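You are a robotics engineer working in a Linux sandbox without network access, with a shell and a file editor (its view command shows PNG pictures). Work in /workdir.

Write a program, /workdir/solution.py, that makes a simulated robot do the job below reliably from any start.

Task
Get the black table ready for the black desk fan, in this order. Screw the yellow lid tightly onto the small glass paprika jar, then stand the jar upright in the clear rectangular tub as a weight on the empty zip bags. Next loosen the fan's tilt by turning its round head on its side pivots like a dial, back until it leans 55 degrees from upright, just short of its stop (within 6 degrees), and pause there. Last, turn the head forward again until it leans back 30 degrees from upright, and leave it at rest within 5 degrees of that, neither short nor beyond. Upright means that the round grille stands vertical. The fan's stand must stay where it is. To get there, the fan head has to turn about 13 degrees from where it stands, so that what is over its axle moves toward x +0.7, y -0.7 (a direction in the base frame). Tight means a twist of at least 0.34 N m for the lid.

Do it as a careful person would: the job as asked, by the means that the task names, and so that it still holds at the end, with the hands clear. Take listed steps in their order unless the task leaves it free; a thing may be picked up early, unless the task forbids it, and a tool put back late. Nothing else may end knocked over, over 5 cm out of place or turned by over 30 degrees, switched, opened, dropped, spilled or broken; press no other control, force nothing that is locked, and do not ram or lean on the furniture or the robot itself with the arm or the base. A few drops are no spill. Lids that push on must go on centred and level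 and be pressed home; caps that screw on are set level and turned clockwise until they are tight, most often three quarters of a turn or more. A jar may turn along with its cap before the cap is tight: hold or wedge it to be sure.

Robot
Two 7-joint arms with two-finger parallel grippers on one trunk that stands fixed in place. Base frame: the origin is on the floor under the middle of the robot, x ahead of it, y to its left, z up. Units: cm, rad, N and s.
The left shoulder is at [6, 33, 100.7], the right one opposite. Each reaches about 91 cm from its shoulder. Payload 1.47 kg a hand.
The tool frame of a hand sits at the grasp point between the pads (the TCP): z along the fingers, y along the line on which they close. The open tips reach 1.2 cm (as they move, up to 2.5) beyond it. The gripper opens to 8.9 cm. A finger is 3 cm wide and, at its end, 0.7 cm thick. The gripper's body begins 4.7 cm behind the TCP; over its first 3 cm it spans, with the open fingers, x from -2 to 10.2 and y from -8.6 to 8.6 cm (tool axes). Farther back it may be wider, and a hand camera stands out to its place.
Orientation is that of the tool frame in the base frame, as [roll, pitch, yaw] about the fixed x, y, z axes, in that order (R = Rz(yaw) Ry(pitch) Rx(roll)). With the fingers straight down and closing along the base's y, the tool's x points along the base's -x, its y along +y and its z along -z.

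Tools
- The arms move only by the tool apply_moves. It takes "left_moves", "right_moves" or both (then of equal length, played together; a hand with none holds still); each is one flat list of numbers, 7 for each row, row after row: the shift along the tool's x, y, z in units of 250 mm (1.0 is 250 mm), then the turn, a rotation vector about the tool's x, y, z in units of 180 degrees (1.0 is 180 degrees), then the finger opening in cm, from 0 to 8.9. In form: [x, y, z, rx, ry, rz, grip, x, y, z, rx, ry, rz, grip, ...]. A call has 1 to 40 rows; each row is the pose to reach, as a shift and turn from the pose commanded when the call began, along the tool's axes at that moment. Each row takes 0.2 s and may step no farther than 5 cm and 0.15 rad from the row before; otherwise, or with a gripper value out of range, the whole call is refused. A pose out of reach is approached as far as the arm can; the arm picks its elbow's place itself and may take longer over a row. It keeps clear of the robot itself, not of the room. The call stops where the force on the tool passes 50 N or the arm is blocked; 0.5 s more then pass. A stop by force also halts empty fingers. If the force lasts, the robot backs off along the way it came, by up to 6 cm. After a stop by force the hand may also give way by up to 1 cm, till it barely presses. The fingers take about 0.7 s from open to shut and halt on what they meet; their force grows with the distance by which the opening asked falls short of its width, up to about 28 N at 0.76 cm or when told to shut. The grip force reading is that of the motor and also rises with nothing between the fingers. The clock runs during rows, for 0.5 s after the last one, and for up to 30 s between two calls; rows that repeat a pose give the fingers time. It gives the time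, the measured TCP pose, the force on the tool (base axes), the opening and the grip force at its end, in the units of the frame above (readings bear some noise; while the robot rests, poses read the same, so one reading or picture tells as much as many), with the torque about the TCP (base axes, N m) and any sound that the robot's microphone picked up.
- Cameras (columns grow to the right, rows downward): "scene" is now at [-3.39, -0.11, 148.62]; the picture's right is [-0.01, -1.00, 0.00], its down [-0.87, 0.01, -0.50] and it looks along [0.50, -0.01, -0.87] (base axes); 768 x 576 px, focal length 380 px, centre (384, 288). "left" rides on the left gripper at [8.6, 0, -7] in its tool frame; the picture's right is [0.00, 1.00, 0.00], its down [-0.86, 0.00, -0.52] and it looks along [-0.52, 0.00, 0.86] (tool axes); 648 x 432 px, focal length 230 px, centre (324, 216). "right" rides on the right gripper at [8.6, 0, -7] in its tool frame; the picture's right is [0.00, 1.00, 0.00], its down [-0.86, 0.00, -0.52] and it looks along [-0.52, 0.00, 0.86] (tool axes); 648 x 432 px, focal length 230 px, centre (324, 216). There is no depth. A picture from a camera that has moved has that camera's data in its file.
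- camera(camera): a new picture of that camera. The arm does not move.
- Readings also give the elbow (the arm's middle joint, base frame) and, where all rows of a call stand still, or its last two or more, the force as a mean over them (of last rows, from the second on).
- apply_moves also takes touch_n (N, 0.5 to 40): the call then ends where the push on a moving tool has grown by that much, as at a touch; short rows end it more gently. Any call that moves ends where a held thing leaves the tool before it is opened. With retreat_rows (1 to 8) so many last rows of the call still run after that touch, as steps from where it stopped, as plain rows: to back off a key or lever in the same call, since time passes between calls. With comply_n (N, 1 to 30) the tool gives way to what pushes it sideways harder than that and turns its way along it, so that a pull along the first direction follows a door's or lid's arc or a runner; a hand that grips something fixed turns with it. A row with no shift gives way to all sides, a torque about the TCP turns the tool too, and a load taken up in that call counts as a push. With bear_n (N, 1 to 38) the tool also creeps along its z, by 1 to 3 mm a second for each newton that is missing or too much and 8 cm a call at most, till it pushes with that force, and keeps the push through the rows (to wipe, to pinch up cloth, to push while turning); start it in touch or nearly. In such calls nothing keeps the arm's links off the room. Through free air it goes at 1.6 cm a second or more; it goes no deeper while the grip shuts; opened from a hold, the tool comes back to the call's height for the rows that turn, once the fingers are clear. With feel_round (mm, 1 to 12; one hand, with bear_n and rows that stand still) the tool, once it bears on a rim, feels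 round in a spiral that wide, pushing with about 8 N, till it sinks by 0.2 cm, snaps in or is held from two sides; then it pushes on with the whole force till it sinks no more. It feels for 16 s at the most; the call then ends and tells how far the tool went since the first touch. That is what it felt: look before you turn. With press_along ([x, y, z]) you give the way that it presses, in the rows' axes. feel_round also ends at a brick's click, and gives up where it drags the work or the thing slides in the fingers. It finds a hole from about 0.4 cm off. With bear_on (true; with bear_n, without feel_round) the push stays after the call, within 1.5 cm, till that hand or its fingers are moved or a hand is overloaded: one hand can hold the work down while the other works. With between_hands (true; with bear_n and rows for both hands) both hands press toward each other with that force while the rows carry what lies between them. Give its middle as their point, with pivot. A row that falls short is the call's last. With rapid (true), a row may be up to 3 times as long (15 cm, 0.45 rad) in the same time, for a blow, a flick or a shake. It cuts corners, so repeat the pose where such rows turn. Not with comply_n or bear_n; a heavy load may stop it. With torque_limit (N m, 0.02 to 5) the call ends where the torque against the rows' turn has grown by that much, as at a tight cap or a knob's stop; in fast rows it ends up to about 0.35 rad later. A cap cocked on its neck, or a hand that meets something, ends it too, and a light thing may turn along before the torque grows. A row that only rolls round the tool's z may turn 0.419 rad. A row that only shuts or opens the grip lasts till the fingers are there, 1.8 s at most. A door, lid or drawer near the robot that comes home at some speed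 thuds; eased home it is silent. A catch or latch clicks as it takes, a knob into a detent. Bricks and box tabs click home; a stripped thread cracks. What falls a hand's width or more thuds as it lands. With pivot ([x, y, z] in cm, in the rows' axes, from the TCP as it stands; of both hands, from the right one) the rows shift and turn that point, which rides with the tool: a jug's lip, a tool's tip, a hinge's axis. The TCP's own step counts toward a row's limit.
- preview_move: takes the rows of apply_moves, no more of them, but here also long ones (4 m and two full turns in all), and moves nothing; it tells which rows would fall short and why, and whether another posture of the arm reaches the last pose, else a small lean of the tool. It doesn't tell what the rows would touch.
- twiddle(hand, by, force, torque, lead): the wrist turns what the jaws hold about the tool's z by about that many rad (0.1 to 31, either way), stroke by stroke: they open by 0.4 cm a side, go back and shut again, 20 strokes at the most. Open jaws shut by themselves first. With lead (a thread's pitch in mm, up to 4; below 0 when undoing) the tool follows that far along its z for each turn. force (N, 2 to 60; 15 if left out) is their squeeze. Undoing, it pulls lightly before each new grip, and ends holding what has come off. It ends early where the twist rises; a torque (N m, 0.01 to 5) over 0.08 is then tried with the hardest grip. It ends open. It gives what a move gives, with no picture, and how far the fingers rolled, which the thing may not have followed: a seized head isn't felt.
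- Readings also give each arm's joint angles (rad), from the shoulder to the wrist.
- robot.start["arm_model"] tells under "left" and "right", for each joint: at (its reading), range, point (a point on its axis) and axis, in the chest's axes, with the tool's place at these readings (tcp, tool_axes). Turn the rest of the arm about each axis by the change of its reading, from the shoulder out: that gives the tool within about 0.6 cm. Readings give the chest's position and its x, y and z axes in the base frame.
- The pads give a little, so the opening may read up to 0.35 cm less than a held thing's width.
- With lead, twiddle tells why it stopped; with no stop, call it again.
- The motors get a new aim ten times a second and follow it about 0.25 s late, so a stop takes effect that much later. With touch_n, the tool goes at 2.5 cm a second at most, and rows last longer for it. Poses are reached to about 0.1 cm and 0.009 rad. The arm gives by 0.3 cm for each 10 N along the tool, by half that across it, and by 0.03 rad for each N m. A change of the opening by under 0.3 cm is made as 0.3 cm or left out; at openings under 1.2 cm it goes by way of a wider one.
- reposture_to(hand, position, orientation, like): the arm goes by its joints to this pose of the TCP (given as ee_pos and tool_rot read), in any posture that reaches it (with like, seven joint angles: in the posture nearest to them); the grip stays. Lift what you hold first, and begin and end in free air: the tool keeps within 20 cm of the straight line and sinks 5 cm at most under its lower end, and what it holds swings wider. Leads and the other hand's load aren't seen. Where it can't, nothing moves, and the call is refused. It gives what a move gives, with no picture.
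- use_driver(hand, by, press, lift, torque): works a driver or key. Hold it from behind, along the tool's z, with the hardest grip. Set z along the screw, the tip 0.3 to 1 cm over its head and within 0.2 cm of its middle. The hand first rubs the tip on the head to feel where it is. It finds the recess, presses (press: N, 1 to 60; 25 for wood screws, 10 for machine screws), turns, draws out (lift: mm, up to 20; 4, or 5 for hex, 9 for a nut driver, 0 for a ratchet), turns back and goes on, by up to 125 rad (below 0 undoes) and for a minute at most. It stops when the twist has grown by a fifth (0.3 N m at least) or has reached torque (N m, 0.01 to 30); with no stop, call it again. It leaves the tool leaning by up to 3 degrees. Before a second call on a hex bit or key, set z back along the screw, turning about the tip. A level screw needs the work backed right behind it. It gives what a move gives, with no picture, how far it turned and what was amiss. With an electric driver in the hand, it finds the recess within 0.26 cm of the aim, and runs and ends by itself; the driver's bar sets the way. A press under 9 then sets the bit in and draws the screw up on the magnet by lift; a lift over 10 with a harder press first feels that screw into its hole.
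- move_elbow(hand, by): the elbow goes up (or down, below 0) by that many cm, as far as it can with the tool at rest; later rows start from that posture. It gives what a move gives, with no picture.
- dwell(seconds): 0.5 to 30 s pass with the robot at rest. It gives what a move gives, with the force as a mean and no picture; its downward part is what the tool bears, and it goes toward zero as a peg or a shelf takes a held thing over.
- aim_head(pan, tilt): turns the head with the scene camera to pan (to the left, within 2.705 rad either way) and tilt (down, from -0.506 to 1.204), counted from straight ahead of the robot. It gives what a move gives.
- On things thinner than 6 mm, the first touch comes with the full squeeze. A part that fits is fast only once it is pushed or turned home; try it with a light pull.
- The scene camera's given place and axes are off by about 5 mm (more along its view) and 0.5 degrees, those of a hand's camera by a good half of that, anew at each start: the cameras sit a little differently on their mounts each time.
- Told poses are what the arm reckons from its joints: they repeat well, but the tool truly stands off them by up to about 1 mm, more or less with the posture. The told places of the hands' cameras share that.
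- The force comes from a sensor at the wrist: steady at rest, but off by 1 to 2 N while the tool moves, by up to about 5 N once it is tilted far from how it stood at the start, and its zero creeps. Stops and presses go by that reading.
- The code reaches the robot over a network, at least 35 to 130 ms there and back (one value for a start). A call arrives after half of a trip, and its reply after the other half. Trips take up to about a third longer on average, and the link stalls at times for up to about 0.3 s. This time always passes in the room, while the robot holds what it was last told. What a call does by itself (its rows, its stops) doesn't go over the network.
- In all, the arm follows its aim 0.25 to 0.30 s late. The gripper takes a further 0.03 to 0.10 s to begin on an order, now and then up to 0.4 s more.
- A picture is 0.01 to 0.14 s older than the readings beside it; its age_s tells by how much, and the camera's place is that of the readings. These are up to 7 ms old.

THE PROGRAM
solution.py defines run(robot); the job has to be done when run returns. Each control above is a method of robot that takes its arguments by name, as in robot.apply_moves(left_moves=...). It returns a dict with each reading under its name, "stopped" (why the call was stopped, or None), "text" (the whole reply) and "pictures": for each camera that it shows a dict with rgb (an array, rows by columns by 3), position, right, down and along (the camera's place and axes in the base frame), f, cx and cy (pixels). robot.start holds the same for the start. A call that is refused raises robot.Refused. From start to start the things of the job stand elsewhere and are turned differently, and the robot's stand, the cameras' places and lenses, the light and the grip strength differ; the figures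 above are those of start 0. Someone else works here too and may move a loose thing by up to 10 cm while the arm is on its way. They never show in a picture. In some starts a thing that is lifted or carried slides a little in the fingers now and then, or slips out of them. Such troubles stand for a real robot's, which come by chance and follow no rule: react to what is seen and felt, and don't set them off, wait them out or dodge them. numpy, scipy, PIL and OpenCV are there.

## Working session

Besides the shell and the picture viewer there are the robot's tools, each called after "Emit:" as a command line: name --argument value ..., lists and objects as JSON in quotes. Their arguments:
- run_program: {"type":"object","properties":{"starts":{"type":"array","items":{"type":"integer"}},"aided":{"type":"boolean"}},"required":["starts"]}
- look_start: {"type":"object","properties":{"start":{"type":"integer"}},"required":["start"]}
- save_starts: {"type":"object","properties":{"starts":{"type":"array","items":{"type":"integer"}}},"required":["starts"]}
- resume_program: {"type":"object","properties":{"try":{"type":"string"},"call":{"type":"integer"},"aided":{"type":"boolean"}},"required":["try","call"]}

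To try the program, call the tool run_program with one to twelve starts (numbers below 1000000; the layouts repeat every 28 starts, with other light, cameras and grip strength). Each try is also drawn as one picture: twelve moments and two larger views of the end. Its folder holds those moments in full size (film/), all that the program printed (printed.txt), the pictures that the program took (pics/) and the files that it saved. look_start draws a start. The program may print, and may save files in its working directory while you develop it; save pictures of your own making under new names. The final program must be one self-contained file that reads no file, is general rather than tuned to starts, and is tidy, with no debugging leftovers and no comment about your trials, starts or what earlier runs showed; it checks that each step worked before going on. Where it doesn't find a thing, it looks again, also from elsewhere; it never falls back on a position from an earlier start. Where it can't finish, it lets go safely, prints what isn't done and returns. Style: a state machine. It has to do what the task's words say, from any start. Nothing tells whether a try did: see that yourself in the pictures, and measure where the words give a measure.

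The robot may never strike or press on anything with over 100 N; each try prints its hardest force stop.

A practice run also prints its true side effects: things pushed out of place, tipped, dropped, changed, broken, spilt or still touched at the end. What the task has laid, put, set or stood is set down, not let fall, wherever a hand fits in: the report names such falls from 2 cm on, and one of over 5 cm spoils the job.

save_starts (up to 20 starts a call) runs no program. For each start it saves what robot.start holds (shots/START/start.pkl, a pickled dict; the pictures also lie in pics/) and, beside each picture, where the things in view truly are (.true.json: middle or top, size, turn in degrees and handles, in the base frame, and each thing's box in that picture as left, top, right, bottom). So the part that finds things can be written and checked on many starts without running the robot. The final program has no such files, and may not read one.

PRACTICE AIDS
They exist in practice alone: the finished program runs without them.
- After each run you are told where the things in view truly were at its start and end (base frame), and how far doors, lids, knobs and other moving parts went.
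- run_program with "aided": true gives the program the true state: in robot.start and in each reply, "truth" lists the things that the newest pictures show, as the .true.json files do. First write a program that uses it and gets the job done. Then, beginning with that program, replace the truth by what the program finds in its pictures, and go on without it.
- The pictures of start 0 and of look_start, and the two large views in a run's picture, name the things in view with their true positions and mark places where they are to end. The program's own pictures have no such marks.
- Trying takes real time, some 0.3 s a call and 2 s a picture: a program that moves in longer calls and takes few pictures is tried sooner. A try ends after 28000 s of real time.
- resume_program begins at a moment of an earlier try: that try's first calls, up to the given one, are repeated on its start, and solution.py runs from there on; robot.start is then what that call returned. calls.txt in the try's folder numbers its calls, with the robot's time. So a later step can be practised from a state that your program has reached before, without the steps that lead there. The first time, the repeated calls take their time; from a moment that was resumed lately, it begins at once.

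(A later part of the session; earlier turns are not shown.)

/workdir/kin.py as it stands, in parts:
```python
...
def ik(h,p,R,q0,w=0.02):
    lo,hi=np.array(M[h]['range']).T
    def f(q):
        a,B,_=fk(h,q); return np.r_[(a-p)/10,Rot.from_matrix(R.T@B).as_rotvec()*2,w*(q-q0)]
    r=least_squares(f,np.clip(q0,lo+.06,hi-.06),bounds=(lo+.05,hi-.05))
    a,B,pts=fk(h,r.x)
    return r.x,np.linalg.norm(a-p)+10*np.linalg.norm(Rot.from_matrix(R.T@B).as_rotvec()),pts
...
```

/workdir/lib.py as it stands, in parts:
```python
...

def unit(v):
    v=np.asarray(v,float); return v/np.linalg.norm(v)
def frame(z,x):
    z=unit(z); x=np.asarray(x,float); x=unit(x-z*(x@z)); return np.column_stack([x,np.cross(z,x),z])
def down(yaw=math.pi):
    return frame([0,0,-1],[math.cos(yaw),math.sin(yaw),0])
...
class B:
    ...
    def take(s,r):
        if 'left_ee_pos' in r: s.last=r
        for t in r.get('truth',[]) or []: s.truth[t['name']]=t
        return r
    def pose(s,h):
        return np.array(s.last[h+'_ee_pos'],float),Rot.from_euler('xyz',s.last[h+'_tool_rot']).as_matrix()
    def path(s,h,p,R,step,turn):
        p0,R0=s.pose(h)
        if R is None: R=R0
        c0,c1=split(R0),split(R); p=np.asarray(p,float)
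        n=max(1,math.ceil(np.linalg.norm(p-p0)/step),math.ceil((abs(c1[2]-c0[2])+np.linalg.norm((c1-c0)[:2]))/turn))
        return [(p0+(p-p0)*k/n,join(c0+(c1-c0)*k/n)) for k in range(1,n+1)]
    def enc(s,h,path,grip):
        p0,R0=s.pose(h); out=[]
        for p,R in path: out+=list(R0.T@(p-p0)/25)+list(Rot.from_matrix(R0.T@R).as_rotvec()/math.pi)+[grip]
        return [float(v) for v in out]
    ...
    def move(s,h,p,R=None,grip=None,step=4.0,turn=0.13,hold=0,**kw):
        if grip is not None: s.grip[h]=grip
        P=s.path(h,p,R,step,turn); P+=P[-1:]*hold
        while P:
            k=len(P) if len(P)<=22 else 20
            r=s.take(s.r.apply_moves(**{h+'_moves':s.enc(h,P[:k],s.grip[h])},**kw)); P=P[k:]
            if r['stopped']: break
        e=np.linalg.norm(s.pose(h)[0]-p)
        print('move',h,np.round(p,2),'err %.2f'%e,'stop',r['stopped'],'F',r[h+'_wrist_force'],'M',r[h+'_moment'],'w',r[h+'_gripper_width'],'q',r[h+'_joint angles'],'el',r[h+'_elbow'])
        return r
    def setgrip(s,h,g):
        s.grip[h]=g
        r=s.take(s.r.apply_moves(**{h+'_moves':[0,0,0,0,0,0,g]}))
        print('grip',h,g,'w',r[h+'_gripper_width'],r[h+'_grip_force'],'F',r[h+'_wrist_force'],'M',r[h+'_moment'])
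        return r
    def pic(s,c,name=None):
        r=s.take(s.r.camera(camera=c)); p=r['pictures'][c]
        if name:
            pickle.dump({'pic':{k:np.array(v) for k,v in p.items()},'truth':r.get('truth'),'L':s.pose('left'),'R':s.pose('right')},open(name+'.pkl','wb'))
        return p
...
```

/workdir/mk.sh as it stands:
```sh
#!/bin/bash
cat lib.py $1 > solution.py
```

Emit:
run_program --starts '[1,2,14,24,29,57]' --aided true

```text
start 1: the program ran to its end; ended at 69 s after 47 calls; force stops 0; side effects: none; picture: runs/007_start1/film.png
truly, at the start (base frame, cm): paprika jar middle [43.1, -11.5, 77.0], turned 7.0 degrees; clear tub middle [34.5, 15.6, 75.2], turned -89.0 degrees; fan head middle [57.9, -24.3, 82.2], turned to 42.0 degrees (shut 0.0, open 60.0); clear cup middle [57.7, 3.6, 79.5], turned -90.0 degrees; box front flap middle [61.2, 25.1, 92.7], turned to -0.0 degrees (shut 0.0, open 170.0); zip bag middle [40.4, -3.7, 72.1]; zip bag middle [34.0, 15.5, 72.6]; glove pack middle [63.3, 25.2, 92.2], its own corners [[54.0, 29.7, 86.6], [57.0, 17.1, 86.6], [76.7, 21.7, 93.1], [73.8, 34.4, 93.1]], 84% lying open; zip bag middle [38.3, 17.1, 72.5]; zip bag middle [34.5, 16.8, 72.7]; zip bag middle [39.0, 17.4, 72.4]; zip bag middle [31.4, 15.0, 72.5]; zip bag middle [29.5, 16.6, 72.6]; zip bag middle [29.4, 16.2, 72.4]; fan rotor middle [57.7, -24.1, 82.5], turned to -0.0 degrees (shut 0.0, open 360.0); lid middle [35.0, -23.0, 72.9], turned -90.0 degrees
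truly, at the end (base frame, cm): paprika jar middle [43.1, -11.5, 77.0], turned 7.0 degrees; clear tub middle [34.5, 15.6, 75.2], turned -89.0 degrees; fan head middle [58.6, -25.1, 82.3], turned to 29.8 degrees (shut 0.0, open 60.0); fan rotor middle [58.3, -24.8, 82.5], turned to -0.0 degrees (shut 0.0, open 360.0); desk fan middle [61.4, -27.7, 77.7], turned -134.0 degrees; lid middle [35.0, -23.0, 72.9], turned -90.0 degrees; fan switch middle [68.2, -28.5, 74.7], slid to 0.0 (shut 0.0, open 1.4); zip bag middle [40.4, -3.7, 72.1]; clear cup middle [57.7, 3.6, 79.5], turned -90.0 degrees; desk fan cord middle [80.1, -20.9, 72.5]; box front flap middle [61.2, 25.1, 92.7], turned to -0.0 degrees (shut 0.0, open 170.0); desk fan plug middle [81.0, -31.0, 80.5], turned 180.0 degrees; snack bag middle [36.7, 53.0, 94.4], turned 88.0 degrees; glove pack middle [63.3, 25.2, 92.2], its own corners [[54.0, 29.7, 86.6], [57.0, 17.1, 86.6], [76.7, 21.7, 93.1], [73.8, 34.4, 93.1]], 84% lying open; snack bag middle [36.3, 55.3, 89.5], turned -34.0 degrees; pink bowl middle [33.8, 37.0, 76.4], turned -90.0 degrees
truly, parts that move: fan head turns from 0 (shut) to 60 (open) degrees: 42 at the start, 29.8 to 57 on the way, 29.8 at the end; box front flap turns from 0 (shut) to 170 (open) degrees: -0 at the start, -0 to -0 on the way, -0 at the end; fan rotor turns from 0 (shut) to 360 (open) degrees: -0 at the start, -0 to -0 on the way, -0 at the end; fan switch slides from 0 (shut) to 14 (open) mm: 0 at the start, 0 to 0 on the way, 0 at the end
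0.2 r -2.2 tau -0.60 | th 54.2 [57.7, -24.0, 82.6] [0.71, 0.7, 0.0]
tip b -5.82 z -1.09 r 5.92  F a 2.1 b 3.6 z -9.5  t 10.0 r -1.8 tau -0.59 | th 52.6 [57.7, -24.0, 82.6] [0.71, 0.7, 0.0]
tip b -5.81 z -1.32 r 5.96  F a 1.7 b 4.6 z -9.9  t 10.7 r -2.3 tau -0.64 | th 50.5 [57.7, -24.0, 82.6] [0.71, 0.7, 0.0]
tip b -5.75 z -1.49 r 5.94  F a 1.4 b 4.3 z -9.5  t 10.3 r -1.8 tau -0.61 | th 48.5 [57.7, -24.0, 82.6] [0.71, 0.7, 0.0]
tip b -5.78 z -1.73 r 6.03  F a 1.1 b 4.3 z -8.9  t 9.8 r -1.6 tau -0.59 | th 46.5 [57.7, -24.0, 82.6] [0.71, 0.7, 0.0]
tip b -5.77 z -1.95 r 6.10  F a 1.1 b 4.2 z -8.4  t 9.3 r -1.3 tau -0.57 | th 44.6 [57.7, -24.0, 82.6] [0.71, 0.7, 0.0]
tip b -5.75 z -2.07 r 6.11  F a 0.8 b 4.9 z -8.8  t 9.9 r -1.6 tau -0.61 | th 43.6 [57.7, -24.0, 82.6] [0.71, 0.7, 0.0]
tip b -5.70 z -2.31 r 6.15  F a 0.5 b 4.7 z -8.7  t 9.8 r -1.1 tau -0.61 | th 41.5 [57.7, -24.0, 82.6] [0.71, 0.7, 0.0]
tip b -5.70 z -2.49 r 6.22  F a 0.2 b 4.7 z -8.3  t 9.5 r -1.0 tau -0.59 | th 40.3 [57.7, -24.0, 82.6] [0.71, 0.7, 0.0]
tip b -5.68 z -2.80 r 6.33  F a -0.5 b 5.0 z -6.6  t 8.1 r -1.5 tau -0.51 | th 38.0 [57.7, -24.0, 82.6] [0.71, 0.7, 0.0]
tip b -5.63 z -2.94 r 6.35  F a -0.7 b 5.6 z -7.0  t 8.8 r -1.7 tau -0.56 | th 36.6 [57.7, -24.0, 82.6] [0.71, 0.7, 0.0]
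tip b -5.54 z -3.21 r 6.40  F a 0.2 b 5.4 z -6.6  t 8.4 r -1.3 tau -0.54 | th 35.0 [57.7, -24.1, 82.6] [0.71, 0.7, 0.0]
tip b -5.48 z -3.39 r 6.44  F a -0.5 b 5.6 z -6.3  t 8.3 r -1.4 tau -0.53 | th 34.6 [57.8, -24.1, 82.6] [0.71, 0.7, 0.0]
tip b -5.47 z -3.51 r 6.50  F a 0.2 b 6.1 z -7.6  t 9.7 r -1.0 tau -0.63 | th 33.5 [57.8, -24.1, 82.6] [0.71, 0.7, 0.0]
tip b -5.44 z -3.76 r 6.62  F a 0.5 b 6.0 z -6.8  t 9.0 r -1.1 tau -0.60 | th 31.7 [57.8, -24.1, 82.6] [0.71, 0.7, 0.0]
tip b -5.26 z -3.99 r 6.60  F a -0.3 b 5.2 z -5.2  t 7.3 r -1.0 tau -0.48 | th 30.6 [57.9, -24.3, 82.6] [0.71, 0.71, 0.0]
tip b -5.17 z -4.19 r 6.65  F a -0.0 b 5.7 z -6.0  t 8.3 r -0.7 tau -0.55 | th 30.3 [58.0, -24.4, 82.6] [0.71, 0.71, 0.0]
tip b -4.79 z -4.64 r 6.67  F a 0.4 b 2.3 z -1.3  t 2.5 r -0.7 tau -0.17 | th 29.9 [58.3, -24.8, 82.6] [0.69, 0.72, 0.0]
move right [ 51.97 -18.3   84.62] err 0.12 stop None F [0.4, 0.8, -1.1] M [-0.17, -0.01, -0.03] w 0.0 q [0.136, 0.173, 0.309, 2.272, -0.782, 0.705, 0.269] el [15.7, -30.11, 128.69]
{'name': 'fan head', 'centre': [58.6, -25.1, 82.3], 'handles': [[61.4, -27.8, 90.2]], 'moves': 'turns', 'axis': [0.69, 0.72, 0.0], 'pivot': [58.3, -24.8, 82.6], 'now': 29.8, 'shut_open': [0.0, 60.0]}

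start 2: the program crashed; ended at 5 s after 4 calls; force stops 0; side effects: none; picture: runs/007_start2/film.png
truly, at the start (base frame, cm): paprika jar middle [46.3, -10.6, 77.0], turned 117.0 degrees; clear tub middle [39.5, 25.6, 75.2], turned -89.0 degrees; fan head middle [62.9, -14.3, 82.2], turned to 42.0 degrees (shut 0.0, open 60.0); fan rotor middle [62.7, -14.1, 82.5], turned to -0.0 degrees (shut 0.0, open 360.0); lid middle [40.0, -13.0, 72.9], turned -90.0 degrees; clear cup middle [62.7, 13.6, 79.5], turned -90.0 degrees; zip bag middle [45.4, 6.3, 72.1]; box front flap middle [66.2, 35.1, 92.7], turned to -0.0 degrees (shut 0.0, open 170.0); zip bag middle [39.0, 25.5, 72.6]; zip bag middle [36.4, 25.0, 72.5]; desk fan middle [65.7, -17.1, 77.7], turned -136.0 degrees; zip bag middle [39.5, 26.8, 72.7]; zip bag middle [34.5, 26.6, 72.6]; zip bag middle [34.4, 26.2, 72.4]; zip bag middle [43.3, 27.1, 72.5]; glove pack middle [68.3, 35.2, 92.2], its own corners [[59.0, 39.7, 86.6], [62.0, 27.1, 86.6], [81.7, 31.7, 93.1], [78.8, 44.4, 93.1]], 84% lying open
truly, at the end (base frame, cm): paprika jar middle [46.3, -10.6, 77.0], turned 117.0 degrees; clear tub middle [39.5, 25.6, 75.2], turned -89.0 degrees; fan head middle [62.9, -14.3, 82.2], turned to 42.0 degrees (shut 0.0, open 60.0); fan rotor middle [62.7, -14.1, 82.5], turned to -0.0 degrees (shut 0.0, open 360.0); lid middle [40.0, -13.0, 72.9], turned -90.0 degrees; box front flap middle [66.2, 35.1, 92.7], turned to -0.0 degrees (shut 0.0, open 170.0); zip bag middle [34.5, 26.6, 72.6]; zip bag middle [36.4, 25.0, 72.5]; zip bag middle [34.4, 26.2, 72.4]; zip bag middle [39.0, 25.5, 72.6]; zip bag middle [39.5, 26.8, 72.7]; zip bag middle [43.3, 27.1, 72.5]; zip bag middle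 [44.0, 27.4, 72.4]; glove pack middle [68.3, 35.2, 92.2], its own corners [[59.0, 39.7, 86.6], [62.0, 27.1, 86.6], [81.7, 31.7, 93.1], [78.8, 44.4, 93.1]], 84% lying open; macaroni puff middle [36.8, 38.9, 73.1], turned -70.0 degrees; macaroni puff middle [38.6, 38.6, 73.1], turned 69.0 degrees
truly, parts that move: fan head turns from 0 (shut) to 60 (open) degrees: 42 at the start, 42 to 42 on the way, 42 at the end; fan rotor turns from 0 (shut) to 360 (open) degrees: -0 at the start, -0 to -0 on the way, -0 at the end; box front flap turns from 0 (shut) to 170 (open) degrees: -0 at the start, -0 to -0 on the way, -0 at the end
move left [ 35  25 110] err 0.06 stop None F [-0.2, 0.0, 0.1] M [0.0, -0.03, 0.0] w 8.89 q [0.747, -0.635, -0.321, 2.189, -0.188, 1.564, -2.656] el [-2.71, 43.31, 127.19]
Traceback (most recent call last):
  File "solution.py", line 98, in run
    b.move('right',[45,-25,108],R,grip=0)
    ~~~~~~^^^^^^^^^^^^^^^^^^^^^^^^^^^^^^^
  File "solution.py", line 45, in move
    r=s.take(s.r.apply_moves(**{h+'_moves':s.enc(h,P[:k],s.grip[h])},**kw)); P=P[k:]
             ~~~~~~~~~~~~~~~^^^^^^^^^^^^^^^^^^^^^^^^^^^^^^^^^^^^^^^^^^^^^^
Refused: row 1 steps farther than a row can; nothing moved

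start 14: the program crashed; ended at 6 s after 4 calls; force stops 0; side effects: none; picture: runs/007_start14/film.png
truly, at the start (base frame, cm): paprika jar middle [46.3, -10.9, 77.0], turned 112.0 degrees; clear tub middle [46.2, 17.2, 75.2], turned 78.0 degrees; fan head middle [67.9, -19.3, 82.2], turned to 42.0 degrees (shut 0.0, open 60.0); clear cup middle [67.7, 8.6, 79.5], turned -90.0 degrees; lid middle [45.0, -18.0, 72.9], turned -90.0 degrees; zip bag middle [50.4, 1.3, 72.1]; zip bag middle [45.9, 16.0, 72.7]; zip bag middle [50.8, 15.1, 72.6]; zip bag middle [51.0, 15.5, 72.4]; zip bag middle [42.2, 16.6, 72.5]; zip bag middle [49.3, 17.1, 72.5]; zip bag middle [46.7, 17.2, 72.6]; zip bag middle [41.3, 16.5, 72.4]; box front flap middle [71.2, 30.1, 92.7], turned to -0.0 degrees (shut 0.0, open 170.0); fan rotor middle [67.7, -19.1, 82.5], turned to -0.0 degrees (shut 0.0, open 360.0); glove pack middle [73.3, 30.2, 92.2], its own corners [[64.0, 34.7, 86.6], [67.0, 22.1, 86.6], [86.7, 26.7, 93.1], [83.8, 39.4, 93.1]], 84% lying open
truly, at the end (base frame, cm): paprika jar middle [46.3, -10.9, 77.0], turned 112.0 degrees; clear tub middle [46.2, 17.2, 75.2], turned 78.0 degrees; fan head middle [67.9, -19.3, 82.2], turned to 42.0 degrees (shut 0.0, open 60.0); lid middle [45.0, -18.0, 72.9], turned -90.0 degrees; snack bag middle [46.7, 58.0, 94.4], turned 88.0 degrees; macaroni puff middle [40.2, 34.7, 73.1], turned -65.0 degrees; macaroni puff middle [41.8, 33.9, 73.1], turned -70.0 degrees; macaroni puff middle [39.0, 35.8, 73.1], turned -28.0 degrees; macaroni puff middle [43.6, 33.6, 73.1], turned 69.0 degrees; zip bag middle [41.3, 16.5, 72.4]; macaroni puff middle [41.9, 35.5, 73.2], turned 86.0 degrees; zip bag middle [42.2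, 16.6, 72.5]; macaroni puff middle [38.0, 37.2, 73.1], turned 28.0 degrees; macaroni puff middle [40.7, 36.4, 73.2], turned 67.0 degrees; fan rotor middle [67.7, -19.1, 82.5], turned to -0.0 degrees (shut 0.0, open 360.0); macaroni puff middle [39.4, 37.5, 73.1], turned 24.0 degrees
truly, parts that move: fan head turns from 0 (shut) to 60 (open) degrees: 42 at the start, 42 to 42 on the way, 42 at the end; box front flap turns from 0 (shut) to 170 (open) degrees: -0 at the start, -0 to -0 on the way, -0 at the end; fan rotor turns from 0 (shut) to 360 (open) degrees: -0 at the start, -0 to -0 on the way, -0 at the end
move left [ 35  25 110] err 0.09 stop None F [0.1, -0.2, -0.1] M [0.03, 0.01, -0.01] w 8.88 q [0.297, -0.595, -0.021, 2.196, -0.01, 1.539, -2.862] el [-5.49, 36.6, 127.9]
Traceback (most recent call last):
  File "solution.py", line 98, in run
    b.move('right',[45,-25,108],R,grip=0)
    ~~~~~~^^^^^^^^^^^^^^^^^^^^^^^^^^^^^^^
  File "solution.py", line 45, in move
    r=s.take(s.r.apply_moves(**{h+'_moves':s.enc(h,P[:k],s.grip[h])},**kw)); P=P[k:]
             ~~~~~~~~~~~~~~~^^^^^^^^^^^^^^^^^^^^^^^^^^^^^^^^^^^^^^^^^^^^^^
Refused: row 1 steps farther than a row can; nothing moved

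start 24: the program crashed; ended at 6 s after 4 calls; force stops 0; side effects: none; picture: runs/007_start24/film.png
truly, at the start (base frame, cm): paprika jar middle [40.6, -10.8, 77.0], turned 175.0 degrees; clear tub middle [45.8, 10.7, 75.2], turned -74.0 degrees; fan head middle [67.9, -24.3, 82.2], turned to 42.0 degrees (shut 0.0, open 60.0); lid middle [45.0, -23.0, 72.9], turned -90.0 degrees; box front flap middle [71.2, 25.1, 92.7], turned to -0.0 degrees (shut 0.0, open 170.0); clear cup middle [67.7, 3.6, 79.5], turned -90.0 degrees; glove pack middle [73.3, 25.2, 92.2], its own corners [[64.0, 29.7, 86.6], [67.0, 17.1, 86.6], [86.7, 21.7, 93.1], [83.8, 34.4, 93.1]], 84% lying open; zip bag middle [45.4, 10.5, 72.6]; zip bag middle [43.1, 9.3, 72.5]; zip bag middle [45.6, 11.9, 72.7]; zip bag middle [40.8, 10.4, 72.6]; zip bag middle [40.8, 10.0, 72.4]; zip bag middle [50.4, -3.7, 72.1]; fan rotor middle [67.7, -24.1, 82.5], turned to -0.0 degrees (shut 0.0, open 360.0); zip bag middle [49.1, 13.1, 72.5]; zip bag middle [49.8, 13.6, 72.4]
truly, at the end (base frame, cm): paprika jar middle [40.6, -10.8, 77.0], turned 175.0 degrees; clear tub middle [45.8, 10.7, 75.2], turned -74.0 degrees; fan head middle [67.9, -24.3, 82.2], turned to 42.0 degrees (shut 0.0, open 60.0); snack bag middle [46.7, 53.0, 94.4], turned 88.0 degrees; lid middle [45.0, -23.0, 72.9], turned -90.0 degrees; pink bowl middle [43.8, 37.0, 76.4], turned -90.0 degrees; macaroni puff middle [39.0, 30.8, 73.1], turned -28.0 degrees; macaroni puff middle [40.2, 29.7, 73.1], turned -65.0 degrees; macaroni puff middle [38.0, 32.2, 73.1], turned 28.0 degrees; macaroni puff middle [41.8, 28.9, 73.1], turned -70.0 degrees; macaroni puff middle [40.7, 31.4, 73.2], turned 67.0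 degrees; snack bag middle [46.3, 55.3, 89.5], turned -34.0 degrees; macaroni puff middle [41.9, 30.5, 73.2], turned 86.0 degrees; macaroni puff middle [39.4, 32.5, 73.1], turned 24.0 degrees; macaroni puff middle [43.6, 28.6, 73.1], turned 69.0 degrees; macaroni puff middle [42.0, 32.2, 73.1], turned -68.0 degrees
truly, parts that move: fan head turns from 0 (shut) to 60 (open) degrees: 42 at the start, 42 to 42 on the way, 42 at the end; box front flap turns from 0 (shut) to 170 (open) degrees: -0 at the start, -0 to -0 on the way, -0 at the end; fan rotor turns from 0 (shut) to 360 (open) degrees: -0 at the start, -0 to -0 on the way, -0 at the end
move left [ 35  25 110] err 0.05 stop None F [-0.1, 0.4, 0.0] M [-0.05, -0.01, 0.0] w 8.88 q [0.312, -0.595, -0.03, 2.196, -0.016, 1.538, -2.854] el [-5.4, 36.89, 127.89]
Traceback (most recent call last):
  File "solution.py", line 98, in run
    b.move('right',[45,-25,108],R,grip=0)
    ~~~~~~^^^^^^^^^^^^^^^^^^^^^^^^^^^^^^^
  File "solution.py", line 45, in move
    r=s.take(s.r.apply_moves(**{h+'_moves':s.enc(h,P[:k],s.grip[h])},**kw)); P=P[k:]
             ~~~~~~~~~~~~~~~^^^^^^^^^^^^^^^^^^^^^^^^^^^^^^^^^^^^^^^^^^^^^^
Refused: row 1 steps farther than a row can; nothing moved

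start 29: the program ran to its end; ended at 74 s after 52 calls; force stops 0; side effects: none; picture: runs/007_start29/film.png
truly, at the start (base frame, cm): paprika jar middle [43.1, -11.5, 77.0], turned 7.0 degrees; clear tub middle [34.5, 15.6, 75.2], turned -89.0 degrees; fan head middle [57.9, -24.3, 82.2], turned to 42.0 degrees (shut 0.0, open 60.0); clear cup middle [57.7, 3.6, 79.5], turned -90.0 degrees; fan rotor middle [57.7, -24.1, 82.5], turned to -0.0 degrees (shut 0.0, open 360.0); box front flap middle [61.2, 25.1, 92.7], turned to -0.0 degrees (shut 0.0, open 170.0); zip bag middle [40.4, -3.7, 72.1]; zip bag middle [34.0, 15.5, 72.6]; glove pack middle [63.3, 25.3, 92.2], its own corners [[54.0, 29.7, 86.6], [56.9, 17.1, 86.6], [76.7, 21.7, 93.1], [73.7, 34.4, 93.1]], 84% lying open; zip bag middle [38.2, 17.1, 72.5]; zip bag middle [34.5, 16.8, 72.7]; zip bag middle [39.0, 17.4, 72.4]; zip bag middle [31.4, 15.0, 72.5]; zip bag middle [29.5, 16.6, 72.6]; zip bag middle [29.4, 16.2, 72.4]; lid middle [35.0, -23.0, 72.9], turned -90.0 degrees
truly, at the end (base frame, cm): paprika jar middle [43.1, -11.5, 77.0], turned 7.0 degrees; clear tub middle [34.5, 15.6, 75.2], turned -89.0 degrees; fan head middle [59.2, -25.6, 82.3], turned to 31.2 degrees (shut 0.0, open 60.0); fan rotor middle [58.9, -25.4, 82.5], turned to -0.0 degrees (shut 0.0, open 360.0); desk fan middle [61.9, -28.3, 77.7], turned -134.0 degrees; lid middle [35.0, -23.0, 72.9], turned -90.0 degrees; fan switch middle [68.8, -29.1, 74.7], slid to 0.0 (shut 0.0, open 1.4); zip bag middle [40.4, -3.7, 72.1]; clear cup middle [57.7, 3.6, 79.5], turned -90.0 degrees; desk fan cord middle [80.2, -21.0, 72.5]; desk fan plug middle [81.0, -31.0, 80.5], turned 180.0 degrees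; box front flap middle [61.2, 25.1, 92.7], turned to -0.0 degrees (shut 0.0, open 170.0); snack bag middle [36.6, 53.0, 94.4], turned 88.0 degrees; glove pack middle [63.3, 25.3, 92.2], its own corners [[54.0, 29.7, 86.6], [56.9, 17.1, 86.6], [76.7, 21.7, 93.1], [73.7, 34.4, 93.1]], 84% lying open; snack bag middle [36.3, 55.3, 89.5], turned -34.0 degrees; pink bowl middle [33.8, 37.0, 76.4], turned -90.0 degrees
truly, parts that move: fan head turns from 0 (shut) to 60 (open) degrees: 42 at the start, 31.2 to 56.6 on the way, 31.2 at the end; fan rotor turns from 0 (shut) to 360 (open) degrees: -0 at the start, -0.1 to -0 on the way, -0 at the end; box front flap turns from 0 (shut) to 170 (open) degrees: -0 at the start, -0 to -0 on the way, -0 at the end; fan switch slides from 0 (shut) to 14 (open) mm: 0 at the start, 0 to 0 on the way, 0 at the end
7 r -2.3 tau -0.59 | th 49.5 [57.7, -24.0, 82.6] [0.71, 0.7, 0.0]
tip b -5.90 z -1.63 r 6.12  F a 1.4 b 5.3 z -10.3  t 11.3 r -2.4 tau -0.69 | th 48.3 [57.7, -24.0, 82.6] [0.71, 0.7, 0.0]
tip b -5.88 z -1.82 r 6.16  F a 0.7 b 4.9 z -10.3  t 11.3 r -1.7 tau -0.70 | th 46.5 [57.7, -24.0, 82.6] [0.71, 0.7, 0.0]
tip b -5.78 z -2.05 r 6.13  F a 1.6 b 6.1 z -9.8  t 11.3 r -2.4 tau -0.69 | th 44.3 [57.7, -24.0, 82.6] [0.71, 0.7, 0.0]
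tip b -5.80 z -2.27 r 6.23  F a 0.0 b 5.1 z -9.5  t 10.7 r -1.3 tau -0.67 | th 42.3 [57.7, -24.0, 82.6] [0.71, 0.7, 0.0]
tip b -5.74 z -2.43 r 6.23  F a 0.6 b 5.9 z -10.1  t 11.6 r -1.5 tau -0.72 | th 40.8 [57.7, -24.0, 82.6] [0.71, 0.7, 0.0]
tip b -5.69 z -2.63 r 6.27  F a 0.9 b 5.9 z -9.6  t 11.2 r -1.4 tau -0.70 | th 39.0 [57.7, -24.0, 82.6] [0.71, 0.7, 0.0]
tip b -5.68 z -2.89 r 6.37  F a 1.0 b 6.8 z -9.2  t 11.3 r -1.9 tau -0.72 | th 37.1 [57.7, -24.0, 82.6] [0.71, 0.7, 0.0]
tip b -5.68 z -3.12 r 6.48  F a 0.8 b 6.4 z -8.7  t 10.7 r -1.4 tau -0.69 | th 35.6 [57.7, -24.0, 82.6] [0.71, 0.7, 0.0]
tip b -5.59 z -3.27 r 6.48  F a 0.5 b 6.3 z -8.8  t 10.8 r -1.0 tau -0.70 | th 35.1 [57.7, -24.1, 82.6] [0.71, 0.7, 0.0]
tip b -5.62 z -3.50 r 6.62  F a 0.6 b 6.8 z -8.0  t 10.4 r -1.5 tau -0.69 | th 33.9 [57.7, -24.1, 82.6] [0.71, 0.7, 0.0]
tip b -5.57 z -3.68 r 6.68  F a 0.1 b 7.0 z -9.2  t 11.5 r -0.8 tau -0.77 | th 33.3 [57.8, -24.1, 82.6] [0.71, 0.7, 0.0]
tip b -5.40 z -4.03 r 6.74  F a 0.4 b 5.7 z -6.4  t 8.6 r -0.8 tau -0.58 | th 32.4 [57.9, -24.3, 82.6] [0.71, 0.7, 0.0]
tip b -5.39 z -4.05 r 6.74  F a 1.2 b 6.9 z -8.5  t 11.0 r -0.4 tau -0.74 | th 32.4 [57.9, -24.3, 82.6] [0.71, 0.7, 0.0]
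tip b -4.98 z -4.65 r 6.81  F a -0.8 b 2.1 z -2.1  t 2.9 r -0.1 tau -0.20 | th 31.4 [58.3, -24.7, 82.6] [0.7, 0.71, 0.0]
tip b -4.83 z -4.88 r 6.86  F a 0.1 b 2.5 z -3.2  t 4.0 r 0.5 tau -0.28 | th 31.3 [58.4, -24.9, 82.6] [0.7, 0.71, 0.0]
tip b -4.73 z -4.97 r 6.86  F a 0.3 b 3.5 z -3.4  t 4.9 r 0.0 tau -0.34 | th 31.3 [58.5, -25.0, 82.6] [0.7, 0.71, 0.0]
tip b -4.53 z -5.20 r 6.90  F a -0.3 b 2.2 z -2.2  t 3.1 r 0.2 tau -0.21 | th 31.2 [58.7, -25.2, 82.6] [0.7, 0.72, 0.0]
move right [ 52.29 -18.58  83.95] err 0.15 stop None F [-0.3, -0.1, 0.0] M [0.01, -0.03, 0.02] w 0.0 q [0.101, 0.195, 0.333, 2.269, -0.812, 0.696, 0.281] el [16.29, -30.19, 128.49]
{'name': 'fan head', 'centre': [59.2, -25.6, 82.3], 'handles': [[62.1, -28.4, 90.1]], 'moves': 'turns', 'axis': [0.7, 0.72, 0.0], 'pivot': [58.8, -25.3, 82.6], 'now': 31.2, 'shut_open': [0.0, 60.0]}

start 57: the program ran to its end; ended at 66 s after 47 calls; force stops 0; side effects: none; picture: runs/007_start57/film.png
truly, at the start (base frame, cm): paprika jar middle [43.1, -11.5, 77.0], turned 7.0 degrees; clear tub middle [34.5, 15.6, 75.2], turned -89.0 degrees; fan head middle [57.9, -24.3, 82.2], turned to 42.0 degrees (shut 0.0, open 60.0); fan rotor middle [57.7, -24.1, 82.5], turned to -0.0 degrees (shut 0.0, open 360.0); lid middle [35.0, -23.0, 72.9], turned -90.0 degrees; box front flap middle [61.2, 25.1, 92.7], turned to -0.0 degrees (shut 0.0, open 170.0); desk fan middle [60.7, -27.1, 77.7], turned -136.0 degrees; clear cup middle [57.7, 3.6, 79.5], turned -90.0 degrees; glove pack middle [63.3, 25.3, 92.2], its own corners [[54.0, 29.7, 86.6], [56.9, 17.1, 86.6], [76.7, 21.7, 93.1], [73.7, 34.4, 93.1]], 84% lying open; fan switch middle [67.5, -28.1, 74.7], slid to 0.0 (shut 0.0, open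 1.4); zip bag middle [40.4, -3.7, 72.1]; zip bag middle [34.0, 15.5, 72.6]; zip bag middle [38.2, 17.1, 72.5]; zip bag middle [34.5, 16.8, 72.7]; zip bag middle [31.4, 15.0, 72.5]; zip bag middle [39.0, 17.4, 72.4]
truly, at the end (base frame, cm): paprika jar middle [43.1, -11.5, 77.0], turned 7.0 degrees; clear tub middle [34.5, 15.6, 75.2], turned -89.0 degrees; fan head middle [58.2, -24.6, 82.3], turned to 29.6 degrees (shut 0.0, open 60.0); fan rotor middle [58.0, -24.4, 82.5], turned to -0.0 degrees (shut 0.0, open 360.0); desk fan middle [60.9, -27.3, 77.7], turned -135.0 degrees; lid middle [35.0, -23.0, 72.9], turned -90.0 degrees; fan switch middle [67.8, -28.3, 74.7], slid to 0.0 (shut 0.0, open 1.4); zip bag middle [40.4, -3.7, 72.1]; clear cup middle [57.7, 3.6, 79.5], turned -90.0 degrees; desk fan cord middle [80.1, -20.9, 72.5]; box front flap middle [61.2, 25.1, 92.7], turned to -0.0 degrees (shut 0.0, open 170.0); desk fan plug middle [81.0, -31.0, 80.5], turned 180.0 degrees; snack bag middle [36.6, 53.0, 94.4], turned 88.0 degrees; glove pack middle [63.3, 25.3, 92.2], its own corners [[54.0, 29.7, 86.6], [56.9, 17.1, 86.6], [76.7, 21.7, 93.1], [73.7, 34.4, 93.1]], 84% lying open; snack bag middle [36.3, 55.3, 89.5], turned -34.0 degrees; pink bowl middle [33.8, 37.0, 76.4], turned -90.0 degrees
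truly, parts that move: fan head turns from 0 (shut) to 60 (open) degrees: 42 at the start, 29.6 to 56.7 on the way, 29.6 at the end; fan rotor turns from 0 (shut) to 360 (open) degrees: -0 at the start, -0 to -0 on the way, -0 at the end; box front flap turns from 0 (shut) to 170 (open) degrees: -0 at the start, -0 to -0 on the way, -0 at the end; fan switch slides from 0 (shut) to 14 (open) mm: 0 at the start, 0 to 0 on the way, 0 at the end
9.8 r -2.7 tau -0.57 | th 56.5 [57.7, -24.0, 82.6] [0.71, 0.7, 0.0]
tip b -5.86 z -0.88 r 5.92  F a 2.2 b 5.7 z -10.0  t 10.7 r -4.2 tau -0.64 | th 54.6 [57.7, -24.0, 82.6] [0.71, 0.7, 0.0]
tip b -5.86 z -1.07 r 5.96  F a 2.1 b 5.6 z -9.6  t 10.4 r -3.8 tau -0.62 | th 52.8 [57.7, -24.0, 82.6] [0.71, 0.7, 0.0]
tip b -5.83 z -1.27 r 5.97  F a 2.2 b 4.9 z -9.6  t 10.4 r -2.8 tau -0.62 | th 50.7 [57.7, -24.0, 82.6] [0.71, 0.7, 0.0]
tip b -5.82 z -1.49 r 6.00  F a 1.7 b 4.7 z -8.9  t 9.8 r -2.3 tau -0.59 | th 48.5 [57.7, -24.0, 82.6] [0.71, 0.7, 0.0]
tip b -5.82 z -1.78 r 6.08  F a 0.0 b 4.1 z -7.7  t 8.6 r -1.7 tau -0.52 | th 46.3 [57.7, -24.0, 82.6] [0.71, 0.7, 0.0]
tip b -5.77 z -1.89 r 6.07  F a 1.2 b 5.1 z -8.9  t 10.0 r -2.1 tau -0.61 | th 45.2 [57.7, -24.0, 82.6] [0.71, 0.7, 0.0]
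tip b -5.72 z -2.06 r 6.08  F a 0.8 b 5.0 z -9.2  t 10.4 r -1.6 tau -0.63 | th 43.3 [57.7, -24.0, 82.6] [0.71, 0.7, 0.0]
tip b -5.68 z -2.31 r 6.13  F a 0.2 b 4.5 z -8.3  t 9.4 r -1.1 tau -0.58 | th 41.2 [57.7, -24.0, 82.6] [0.71, 0.7, 0.0]
tip b -5.66 z -2.57 r 6.22  F a 0.1 b 4.7 z -7.9  t 9.2 r -1.0 tau -0.57 | th 39.3 [57.7, -24.0, 82.6] [0.71, 0.7, 0.0]
tip b -5.66 z -2.73 r 6.29  F a 0.2 b 5.2 z -8.1  t 9.5 r -1.1 tau -0.60 | th 38.3 [57.7, -24.0, 82.6] [0.71, 0.7, 0.0]
tip b -5.60 z -2.95 r 6.33  F a 0.5 b 6.3 z -8.5  t 10.5 r -1.6 tau -0.66 | th 36.1 [57.7, -24.0, 82.6] [0.71, 0.7, 0.0]
tip b -5.60 z -3.08 r 6.39  F a -0.4 b 5.7 z -8.1  t 9.8 r -1.1 tau -0.63 | th 35.2 [57.7, -24.0, 82.6] [0.71, 0.7, 0.0]
tip b -5.50 z -3.25 r 6.39  F a 0.7 b 6.3 z -8.0  t 10.1 r -1.3 tau -0.64 | th 34.5 [57.7, -24.1, 82.6] [0.71, 0.7, 0.0]
tip b -5.44 z -3.54 r 6.49  F a 0.3 b 6.5 z -7.8  t 10.1 r -1.2 tau -0.65 | th 32.2 [57.7, -24.1, 82.6] [0.71, 0.7, 0.0]
tip b -5.37 z -3.83 r 6.60  F a -0.5 b 4.8 z -5.9  t 7.6 r -0.5 tau -0.50 | th 31.4 [57.8, -24.2, 82.6] [0.71, 0.7, 0.0]
tip b -5.34 z -3.95 r 6.65  F a 0.5 b 7.1 z -7.9  t 10.6 r -1.0 tau -0.70 | th 30.9 [57.8, -24.2, 82.6] [0.71, 0.7, 0.0]
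tip b -5.24 z -4.17 r 6.70  F a 0.4 b 6.4 z -6.3  t 8.9 r -1.1 tau -0.60 | th 29.6 [57.9, -24.3, 82.6] [0.71, 0.7, 0.0]
move right [ 51.92 -17.81  85.09] err 0.57 stop None F [0.5, -0.2, -0.5] M [0.0, 0.05, -0.02] w 0.0 q [0.105, 0.173, 0.346, 2.267, -0.778, 0.719, 0.272] el [15.59, -30.19, 128.71]
{'name': 'fan head', 'centre': [58.2, -24.6, 82.3], 'handles': [[60.9, -27.4, 90.2]], 'moves': 'turns', 'axis': [0.71, 0.71, 0.0], 'pivot': [57.9, -24.3, 82.6], 'now': 29.6, 'shut_open': [0.0, 60.0]}
```

```bash
cd /workdir; cat > t2.py <<'E'
from kin import *
np.set_printoptions(precision=2,suppress=True,linewidth=200)
z=np.array([0,0,1.])
for jar in [(44,-13),(56,-5),(61,5),(32,-19),(30,-30),(43,-28),(53,-28),(36,-6),(31,0)]:
  for al in sorted({round(math.degrees(math.atan2(jar[1]+2,jar[0]-18))),-35}):
    t=math.radians(15);d=np.array([math.cos(math.radians(al))*math.cos(t),math.sin(math.radians(al))*math.cos(t),-math.sin(t)])
    R=frame(d,z);p=np.array([*jar,75.5])-d*0.8
    for q0 in ([0.9,0.6,0,1.9,2.3,1,-2],[0.9,0.6,0,1.9,-2.3,1,2]):
        q,e,pts=ik('left',p,R,np.array(q0,float),0.01)
        print(jar,al,q,'%.2f'%e,'elbow',pts[3],'wrist',pts[4])
E
python3 t2.py
```

```text
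(44, -13) -35 [ 0.77  0.63  0.04  2.26  3.    1.04 -3.  ] 5.05 elbow [ 21.28  17.84 121.26] wrist [31.87  5.96 89.95]
(44, -13) -35 [ 0.79  0.67  0.22  2.25 -2.73  1.14  2.92] 0.00 elbow [ 20.88  16.48 120.48] wrist [26.37  1.39 89.25]
(44, -13) -23 [ 2.33  1.88 -1.2   1.83  3.    0.01 -1.03] 0.00 elbow [-9.37  9.89 89.95] wrist [17.87 -8.98 78.31]
(44, -13) -23 [ 0.9   0.7   0.21  2.18 -2.41  1.18  2.85] 0.00 elbow [ 19.39  14.46 119.75] wrist [23.93 -2.11 89.12]
(56, -5) -35 [ 0.68  0.69 -0.08  2.15  3.    1.   -3.  ] 1.83 elbow [ 23.85  19.05 120.01] wrist [39.13  9.89 89.74]
(56, -5) -35 [ 0.57  0.69  0.12  2.15 -3.    1.01  3.  ] 0.77 elbow [ 24.79  20.16 119.88] wrist [37.23  7.58 89.54]
(56, -5) -5 [ 1.93  1.82 -1.22  1.6   3.   -0.16 -1.12] 0.00 elbow [ 0.86  5.05 91.87] wrist [30.03 -9.6  78.91]
(56, -5) -5 [ 0.78  0.76  0.11  2.02 -2.26  1.12  2.8 ] 0.00 elbow [ 22.65  15.65 118.23] wrist [33.55 -0.51 89.02]
(61, 5) -35 [ 0.85  0.74 -0.41  2.2   2.98  1.09 -2.82] 0.00 elbow [ 22.96  16.97 119.18] wrist [41.   16.09 89.06]
(61, 5) -35 [ 0.5   0.67  0.03  2.19 -3.    1.01  3.  ] 3.24 elbow [ 25.45  22.28 120.51] wrist [40.12 13.26 89.9 ]
(61, 5) 9 [ 1.73  1.78 -1.18  1.58  2.89 -0.25 -1.02] 0.00 elbow [ 6.21  4.33 92.73] wrist [36.7  -5.42 78.28]
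(61, 5) 9 [ 0.7   0.76  0.04  2.02 -2.14  1.11  2.81] 0.00 elbow [ 24.18  17.34 118.31] wrist [38.15  3.87 89.04]
(32, -19) -51 [ 1.03  0.61  0.    2.32  3.    1.08 -3.  ] 4.35 elbow [ 16.73  14.92 121.77] wrist [24.24  2.13 89.94]
(32, -19) -51 [ 0.88  0.66  0.31  2.32 -2.84  1.18  2.9 ] 0.00 elbow [ 18.66  15.1  120.82] wrist [19.15 -0.19 89.21]
(32, -19) -35 [ 2.6   1.87 -1.18  1.87  3.   -0.   -1.02] 0.00 elbow [-15.03  14.75  90.18] wrist [ 7.28 -9.6  78.25]
(32, -19) -35 [ 1.04  0.7   0.31  2.23 -2.41  1.25  2.83] 0.00 elbow [ 16.1   12.66 119.94] wrist [14.72 -4.03 89.07]
(30, -30) -67 [ 1.22  0.77 -0.06  1.96  3.    0.89 -3.  ] 1.72 elbow [ 14.53  10.34 118.01] wrist [23.42 -8.5  89.73]
(30, -30) -67 [ 1.15  0.78  0.09  1.96 -3.    0.91  3.  ] 0.71 elbow [ 15.4   10.61 117.91] wrist [20.85 -9.34 89.53]
(30, -30) -35 [ 2.27  1.78 -1.18  1.33  2.75 -0.29 -0.96] 0.00 elbow [-8.55  8.28 92.76] wrist [  5.34 -20.36  77.92]
(30, -30) -35 [ 1.14  0.89  0.32  1.84 -2.29  1.17  2.63] 0.00 elbow [ 15.23   8.77 115.31] wrist [ 13.38 -13.82  88.49]
(43, -28) -46 [ 2.18  2.01 -1.41  1.57  3.    0.28 -1.05] 0.54 elbow [-4.72  8.56 87.51] wrist [ 20.27 -14.7   79.3 ]
(43, -28) -46 [ 0.83  0.9   0.3   1.79 -2.81  0.91  2.76] 0.00 elbow [ 22.5   12.82 115.06] wrist [29.22 -9.63 88.9 ]
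(43, -28) -35 [ 2.08  1.88 -1.34  1.35  3.   -0.04 -1.16] 0.00 elbow [-2.94  6.48 90.58] wrist [ 18.2  -19.13  79.14]
(43, -28) -35 [ 0.93  0.92  0.26  1.75 -2.51  0.99  2.67] 0.00 elbow [ 20.59  11.03 114.49] wrist [ 26.27 -12.04  88.62]
(53, -28) -37 [ 1.81  1.97 -1.48  1.18  3.    0.09 -1.11] 0.00 elbow [ 4.77  5.67 88.97] wrist [ 28.55 -18.11  78.85]
(53, -28) -37 [ 0.78  1.03  0.26  1.5  -2.69  0.79  2.67] 0.00 elbow [ 24.77  12.48 111.3 ] wrist [ 36.84 -11.46  88.62]
(53, -28) -35 [ 1.78  1.93 -1.45  1.13  3.    0.02 -1.16] 0.00 elbow [ 5.35  5.28 89.88] wrist [ 28.2  -19.14  79.17]
(53, -28) -35 [ 0.8   1.04  0.25  1.49 -2.64  0.81  2.64] 0.00 elbow [ 24.44  12.14 111.21] wrist [ 36.34 -11.9   88.54]
(36, -6) -35 [ 0.77  0.5   0.04  2.63  3.    1.28 -3.  ] 5.66 elbow [ 19.21  19.99 123.98] wrist [24.52 13.63 89.85]
(36, -6) -35 [ 0.84  0.55  0.27  2.59 -2.65  1.35  3.  ] 0.00 elbow [ 18.06  17.57 123.11] wrist [18.03  7.85 89.36]
(36, -6) -13 [ 2.55  1.73 -1.06  1.99  3.   -0.24 -0.99] 0.00 elbow [-15.08  13.22  93.62] wrist [ 9.54 -6.42 78.08]
(36, -6) -13 [ 1.07  0.61  0.25  2.4  -2.06  1.36  2.94] 0.00 elbow [ 14.96  13.96 121.75] wrist [14.24  0.57 89.29]
(31, 0) -35 [ 0.77  0.44  0.02  2.88  3.    1.47 -3.  ] 5.76 elbow [ 18.42  20.96 124.92] wrist [19.38 19.69 89.84]
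(31, 0) -35 [ 0.65  0.54  0.49  2.82 -2.63  1.57  3.  ] 0.00 elbow [ 19.71  19.46 123.38] wrist [13.03 13.85 89.36]
(31, 0) 9 [ 2.31  1.41 -0.77  1.87  2.63 -0.76 -0.63] 0.00 elbow [-11.26   8.77 101.52] wrist [ 5.82 -8.5  76.15]
(31, 0) 9 [ 1.23  0.64  0.27  2.33 -1.52  1.48  2.96] 0.00 elbow [ 11.9   12.2  121.15] wrist [ 8.39 -2.21 89.32]
```

```bash
cd /workdir; cat > t2.py <<'E'
from kin import *
np.set_printoptions(precision=2,suppress=True,linewidth=200)
z=np.array([0,0,1.])
for jar in [(44,-13),(61,0),(32,-19),(33,-30),(48,-28),(34,-4)]:
  for al in (-55,-35,-15,5):
    t=math.radians(15);d=np.array([math.cos(math.radians(al))*math.cos(t),math.sin(math.radians(al))*math.cos(t),-math.sin(t)])
    R=frame(d,z);p=np.array([*jar,75.5])-d*0.8
    for q0 in ([0.2,0.8,0.9,2.0,-2.0,1,1.8],):
        q,e,pts=ik('left',p,R,np.array(q0,float),0.01)
        print(jar,al,q,'%.2f'%e,'elbow',pts[3],'wrist',pts[4])
E
python3 t2.py
```

```text
(44, -13) -55 [ 0.86  0.63  0.07  2.27 -3.    1.06  3.  ] 2.44 elbow [ 19.76  16.37 121.19] wrist [28.27  3.07 89.82]
(44, -13) -35 [ 0.13  0.94  0.8   2.28 -2.93  1.3   2.49] 0.00 elbow [ 31.12  26.03 115.06] wrist [27.76  3.98 87.94]
(44, -13) -15 [ 0.39  0.96  0.78  2.16 -2.47  1.54  2.54] 0.00 elbow [ 28.7   19.58 114.5 ] wrist [22.91 -2.91 88.15]
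(44, -13) 5 [ 0.61  1.05  0.75  1.89 -2.09  1.72  2.56] 0.00 elbow [ 26.24  14.37 112.05] wrist [ 20.75 -10.83  88.21]
(61, 0) -55 [-0.8   1.92  1.27  1.71 -3.    0.06  1.05] 0.00 elbow [28.44 48.77 89.14] wrist [51.7  24.74 78.42]
(61, 0) -35 [ 0.53  0.71  0.05  2.09 -3.    0.96  3.  ] 2.24 elbow [ 25.74  21.06 119.5 ] wrist [40.89 10.03 89.8 ]
(61, 0) -15 [-0.07  0.94  0.71  2.11 -2.87  1.19  2.52] 0.00 elbow [ 32.12  31.51 114.88] wrist [39.91 10.21 88.07]
(61, 0) 5 [ 0.17  0.97  0.67  1.98 -2.42  1.42  2.52] 0.00 elbow [ 31.51  25.3  113.96] wrist [37.69  2.39 88.07]
(32, -19) -55 [ 0.59  0.73  0.53  2.33 -3.    1.18  2.77] 0.00 elbow [ 23.54  18.16 119.62] wrist [21.22  1.26 88.92]
(32, -19) -35 [ 0.47  0.97  0.84  2.28 -2.65  1.52  2.5 ] 0.00 elbow [ 27.59  17.78 114.41] wrist [15.73 -2.09 87.99]
(32, -19) -15 [ 0.72  1.02  0.81  2.05 -2.23  1.72  2.56] 0.00 elbow [ 23.79  12.45 112.84] wrist [10.89 -9.03 88.23]
(32, -19) 5 [ 0.91  1.14  0.78  1.71 -1.92  1.87  2.57] 0.00 elbow [ 20.32   8.48 109.62] wrist [  8.77 -16.9   88.26]
(33, -30) -55 [ 0.44  1.11  0.83  1.94 -3.    1.06  2.36] 0.00 elbow [ 29.54  17.74 110.65] wrist [24.06 -7.92 87.31]
(33, -30) -35 [ 0.65  1.13  0.81  1.86 -2.61  1.38  2.36] 0.00 elbow [ 25.89  12.94 110.07] wrist [ 17.06 -12.28  87.28]
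(33, -30) -15 [ 0.89  1.21  0.78  1.59 -2.26  1.61  2.36] 0.00 elbow [ 21.15   8.33 107.6 ] wrist [ 11.96 -18.8   87.28]
(33, -30) 5 [ 1.13  1.4   0.77  1.1  -2.04  1.81  2.28] 0.00 elbow [ 15.37   4.78 102.06] wrist [  9.25 -26.28  86.87]
(48, -28) -55 [ 0.95  0.92  0.05  1.65 -3.    0.74  3.  ] 0.97 elbow [ 21.2   11.26 114.2 ] wrist [ 34.37 -10.05  89.6 ]
(48, -28) -35 [ 0.43  1.18  0.78  1.68 -2.8   1.09  2.3 ] 0.00 elbow [ 30.42  17.8  108.37] wrist [ 32.15 -10.02  87.01]
(48, -28) -15 [ 0.66  1.23  0.74  1.5  -2.43  1.37  2.28] 0.00 elbow [ 26.64  12.47 106.88] wrist [ 26.96 -16.41  86.89]
(48, -28) 5 [ 0.91  1.41  0.73  1.06 -2.16  1.59  2.19] 0.00 elbow [ 21.49   7.6  101.68] wrist [ 24.09 -23.9   86.38]
(34, -4) -55 [ 0.8   0.48  0.19  2.72 -3.    1.36  3.  ] 2.00 elbow [ 18.01  19.34 124.25] wrist [18.93 12.79 89.76]
(34, -4) -35 [ 0.15  0.78  0.8   2.71 -2.87  1.59  2.66] 0.00 elbow [ 28.46  25.85 118.87] wrist [17.28 12.   88.6 ]
(34, -4) -15 [ 0.43  0.83  0.83  2.54 -2.31  1.76  2.77] 0.00 elbow [ 26.2   19.36 117.78] wrist [12.71  4.54 88.94]
(34, -4) 5 [ 0.65  0.9   0.8   2.27 -1.89  1.84  2.83] 0.00 elbow [ 23.81  14.82 116.12] wrist [11.15 -3.67 89.08]
```

```bash
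cd /workdir; python3 - <<'E'
s=open('lib.py').read()
s=s.replace('''        P=s.path(h,p,R,step,turn); P+=P[-1:]*hold
        while P:
            k=len(P) if len(P)<=22 else 20
            r=s.take(s.r.apply_moves(**{h+'_moves':s.enc(h,P[:k],s.grip[h])},**kw)); P=P[k:]
            if r['stopped']: break
''','''        if R is None: R=s.pose(h)[1]
        for _ in range(5):
            P=s.path(h,p,R,step,turn); P+=P[-1:]*hold
            k=len(P) if len(P)<=22 else 20
            r=s.take(s.r.apply_moves(**{h+'_moves':s.enc(h,P[:k],s.grip[h])},**kw))
            if r['stopped'] or k==len(P): break
''')
s=s.replace("def unit(v):","_log=open('log.txt','w',buffering=1)\n_print=print\ndef print(*a): _print(*a,file=_log)\ndef unit(v):",1)
s+='''    def repost(s,h,p,R,like):
        r=s.take(s.r.reposture_to(hand=h,position=[float(v) for v in p],orientation=[float(v) for v in Rot.from_matrix(R).as_euler('xyz')],like=like))
        print('repost',h,r['stopped'],r[h+'_ee_pos'],r[h+'_joint angles'],r[h+'_elbow'])
        return r
    def tr(s,*names):
        for n in names:
            t=s.truth[n]; print('   T',n,{k:v for k,v in t.items() if k not in('box','name','size')})
'''
open('lib.py','w').write(s)
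E
cat > e4.py <<'E'
def run(robot):
    b=B(robot); z=np.array([0,0,1.])
    b.move('left',[35,22,108],down(-1))
    b.pic('scene','s0')
    T=b.truth
    jar=np.array(T['paprika jar']['centre']); lid=np.array(T['lid']['centre']); tub=np.array(T['clear tub']['centre'])
    jar[2]=lid[2]=tub[2]=72
    al=math.atan2(jar[1]-33,jar[0]-6)+0.55; t=math.radians(15)
    d=np.array([math.cos(al)*math.cos(t),math.sin(al)*math.cos(t),-math.sin(t)]); RL=frame(d,z); pL=jar+z*3.5-d*0.8
    away=lid-jar; ps=math.atan2(away[1],away[0]); 
    R=down(ps)
    b.move('right',lid+z*22,R,grip=6.0)
    b.pic('right','r0')
    b.move('right',lid+z*8,R)
    b.pic('right','r1')
    r=b.move('right',lid+z*2.65,R,touch_n=4)
    b.setgrip('right',0)
    b.pic('right','r2')
    b.move('right',lid+z*15,R)
    b.pic('right','r3')
    b.move('right',[jar[0]+5,-36,100],down(al))
    b.repost('left',pL-d*10+z*15,RL,[0.5,0.8,0.6,2.1,-2.4,1.4,2.5])
    b.pic('left','l0')
    b.move('left',pL-d*8,RL,grip=7.5)
    b.pic('left','l1')
    b.move('left',pL,RL,step=1.5)
    b.pic('left','l2')
    b.setgrip('left',0)
    b.pic('left','l3'); b.tr('paprika jar')
    R=down(al-0.7)
    b.move('right',jar+z*22,R)
    b.pic('right','r4')
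    b.move('right',jar+z*13.5,R,hold=1)
    b.pic('right','r5'); b.pic('left','l4'); b.pic('scene','s1'); b.tr('paprika jar','lid')
    r=b.move('right',jar+z*10,R,touch_n=4,step=0.2)
    b.pic('left','l5'); b.tr('paprika jar','lid'); print(r['text'])
E
./mk.sh e4.py
```

```text
(no output)
```

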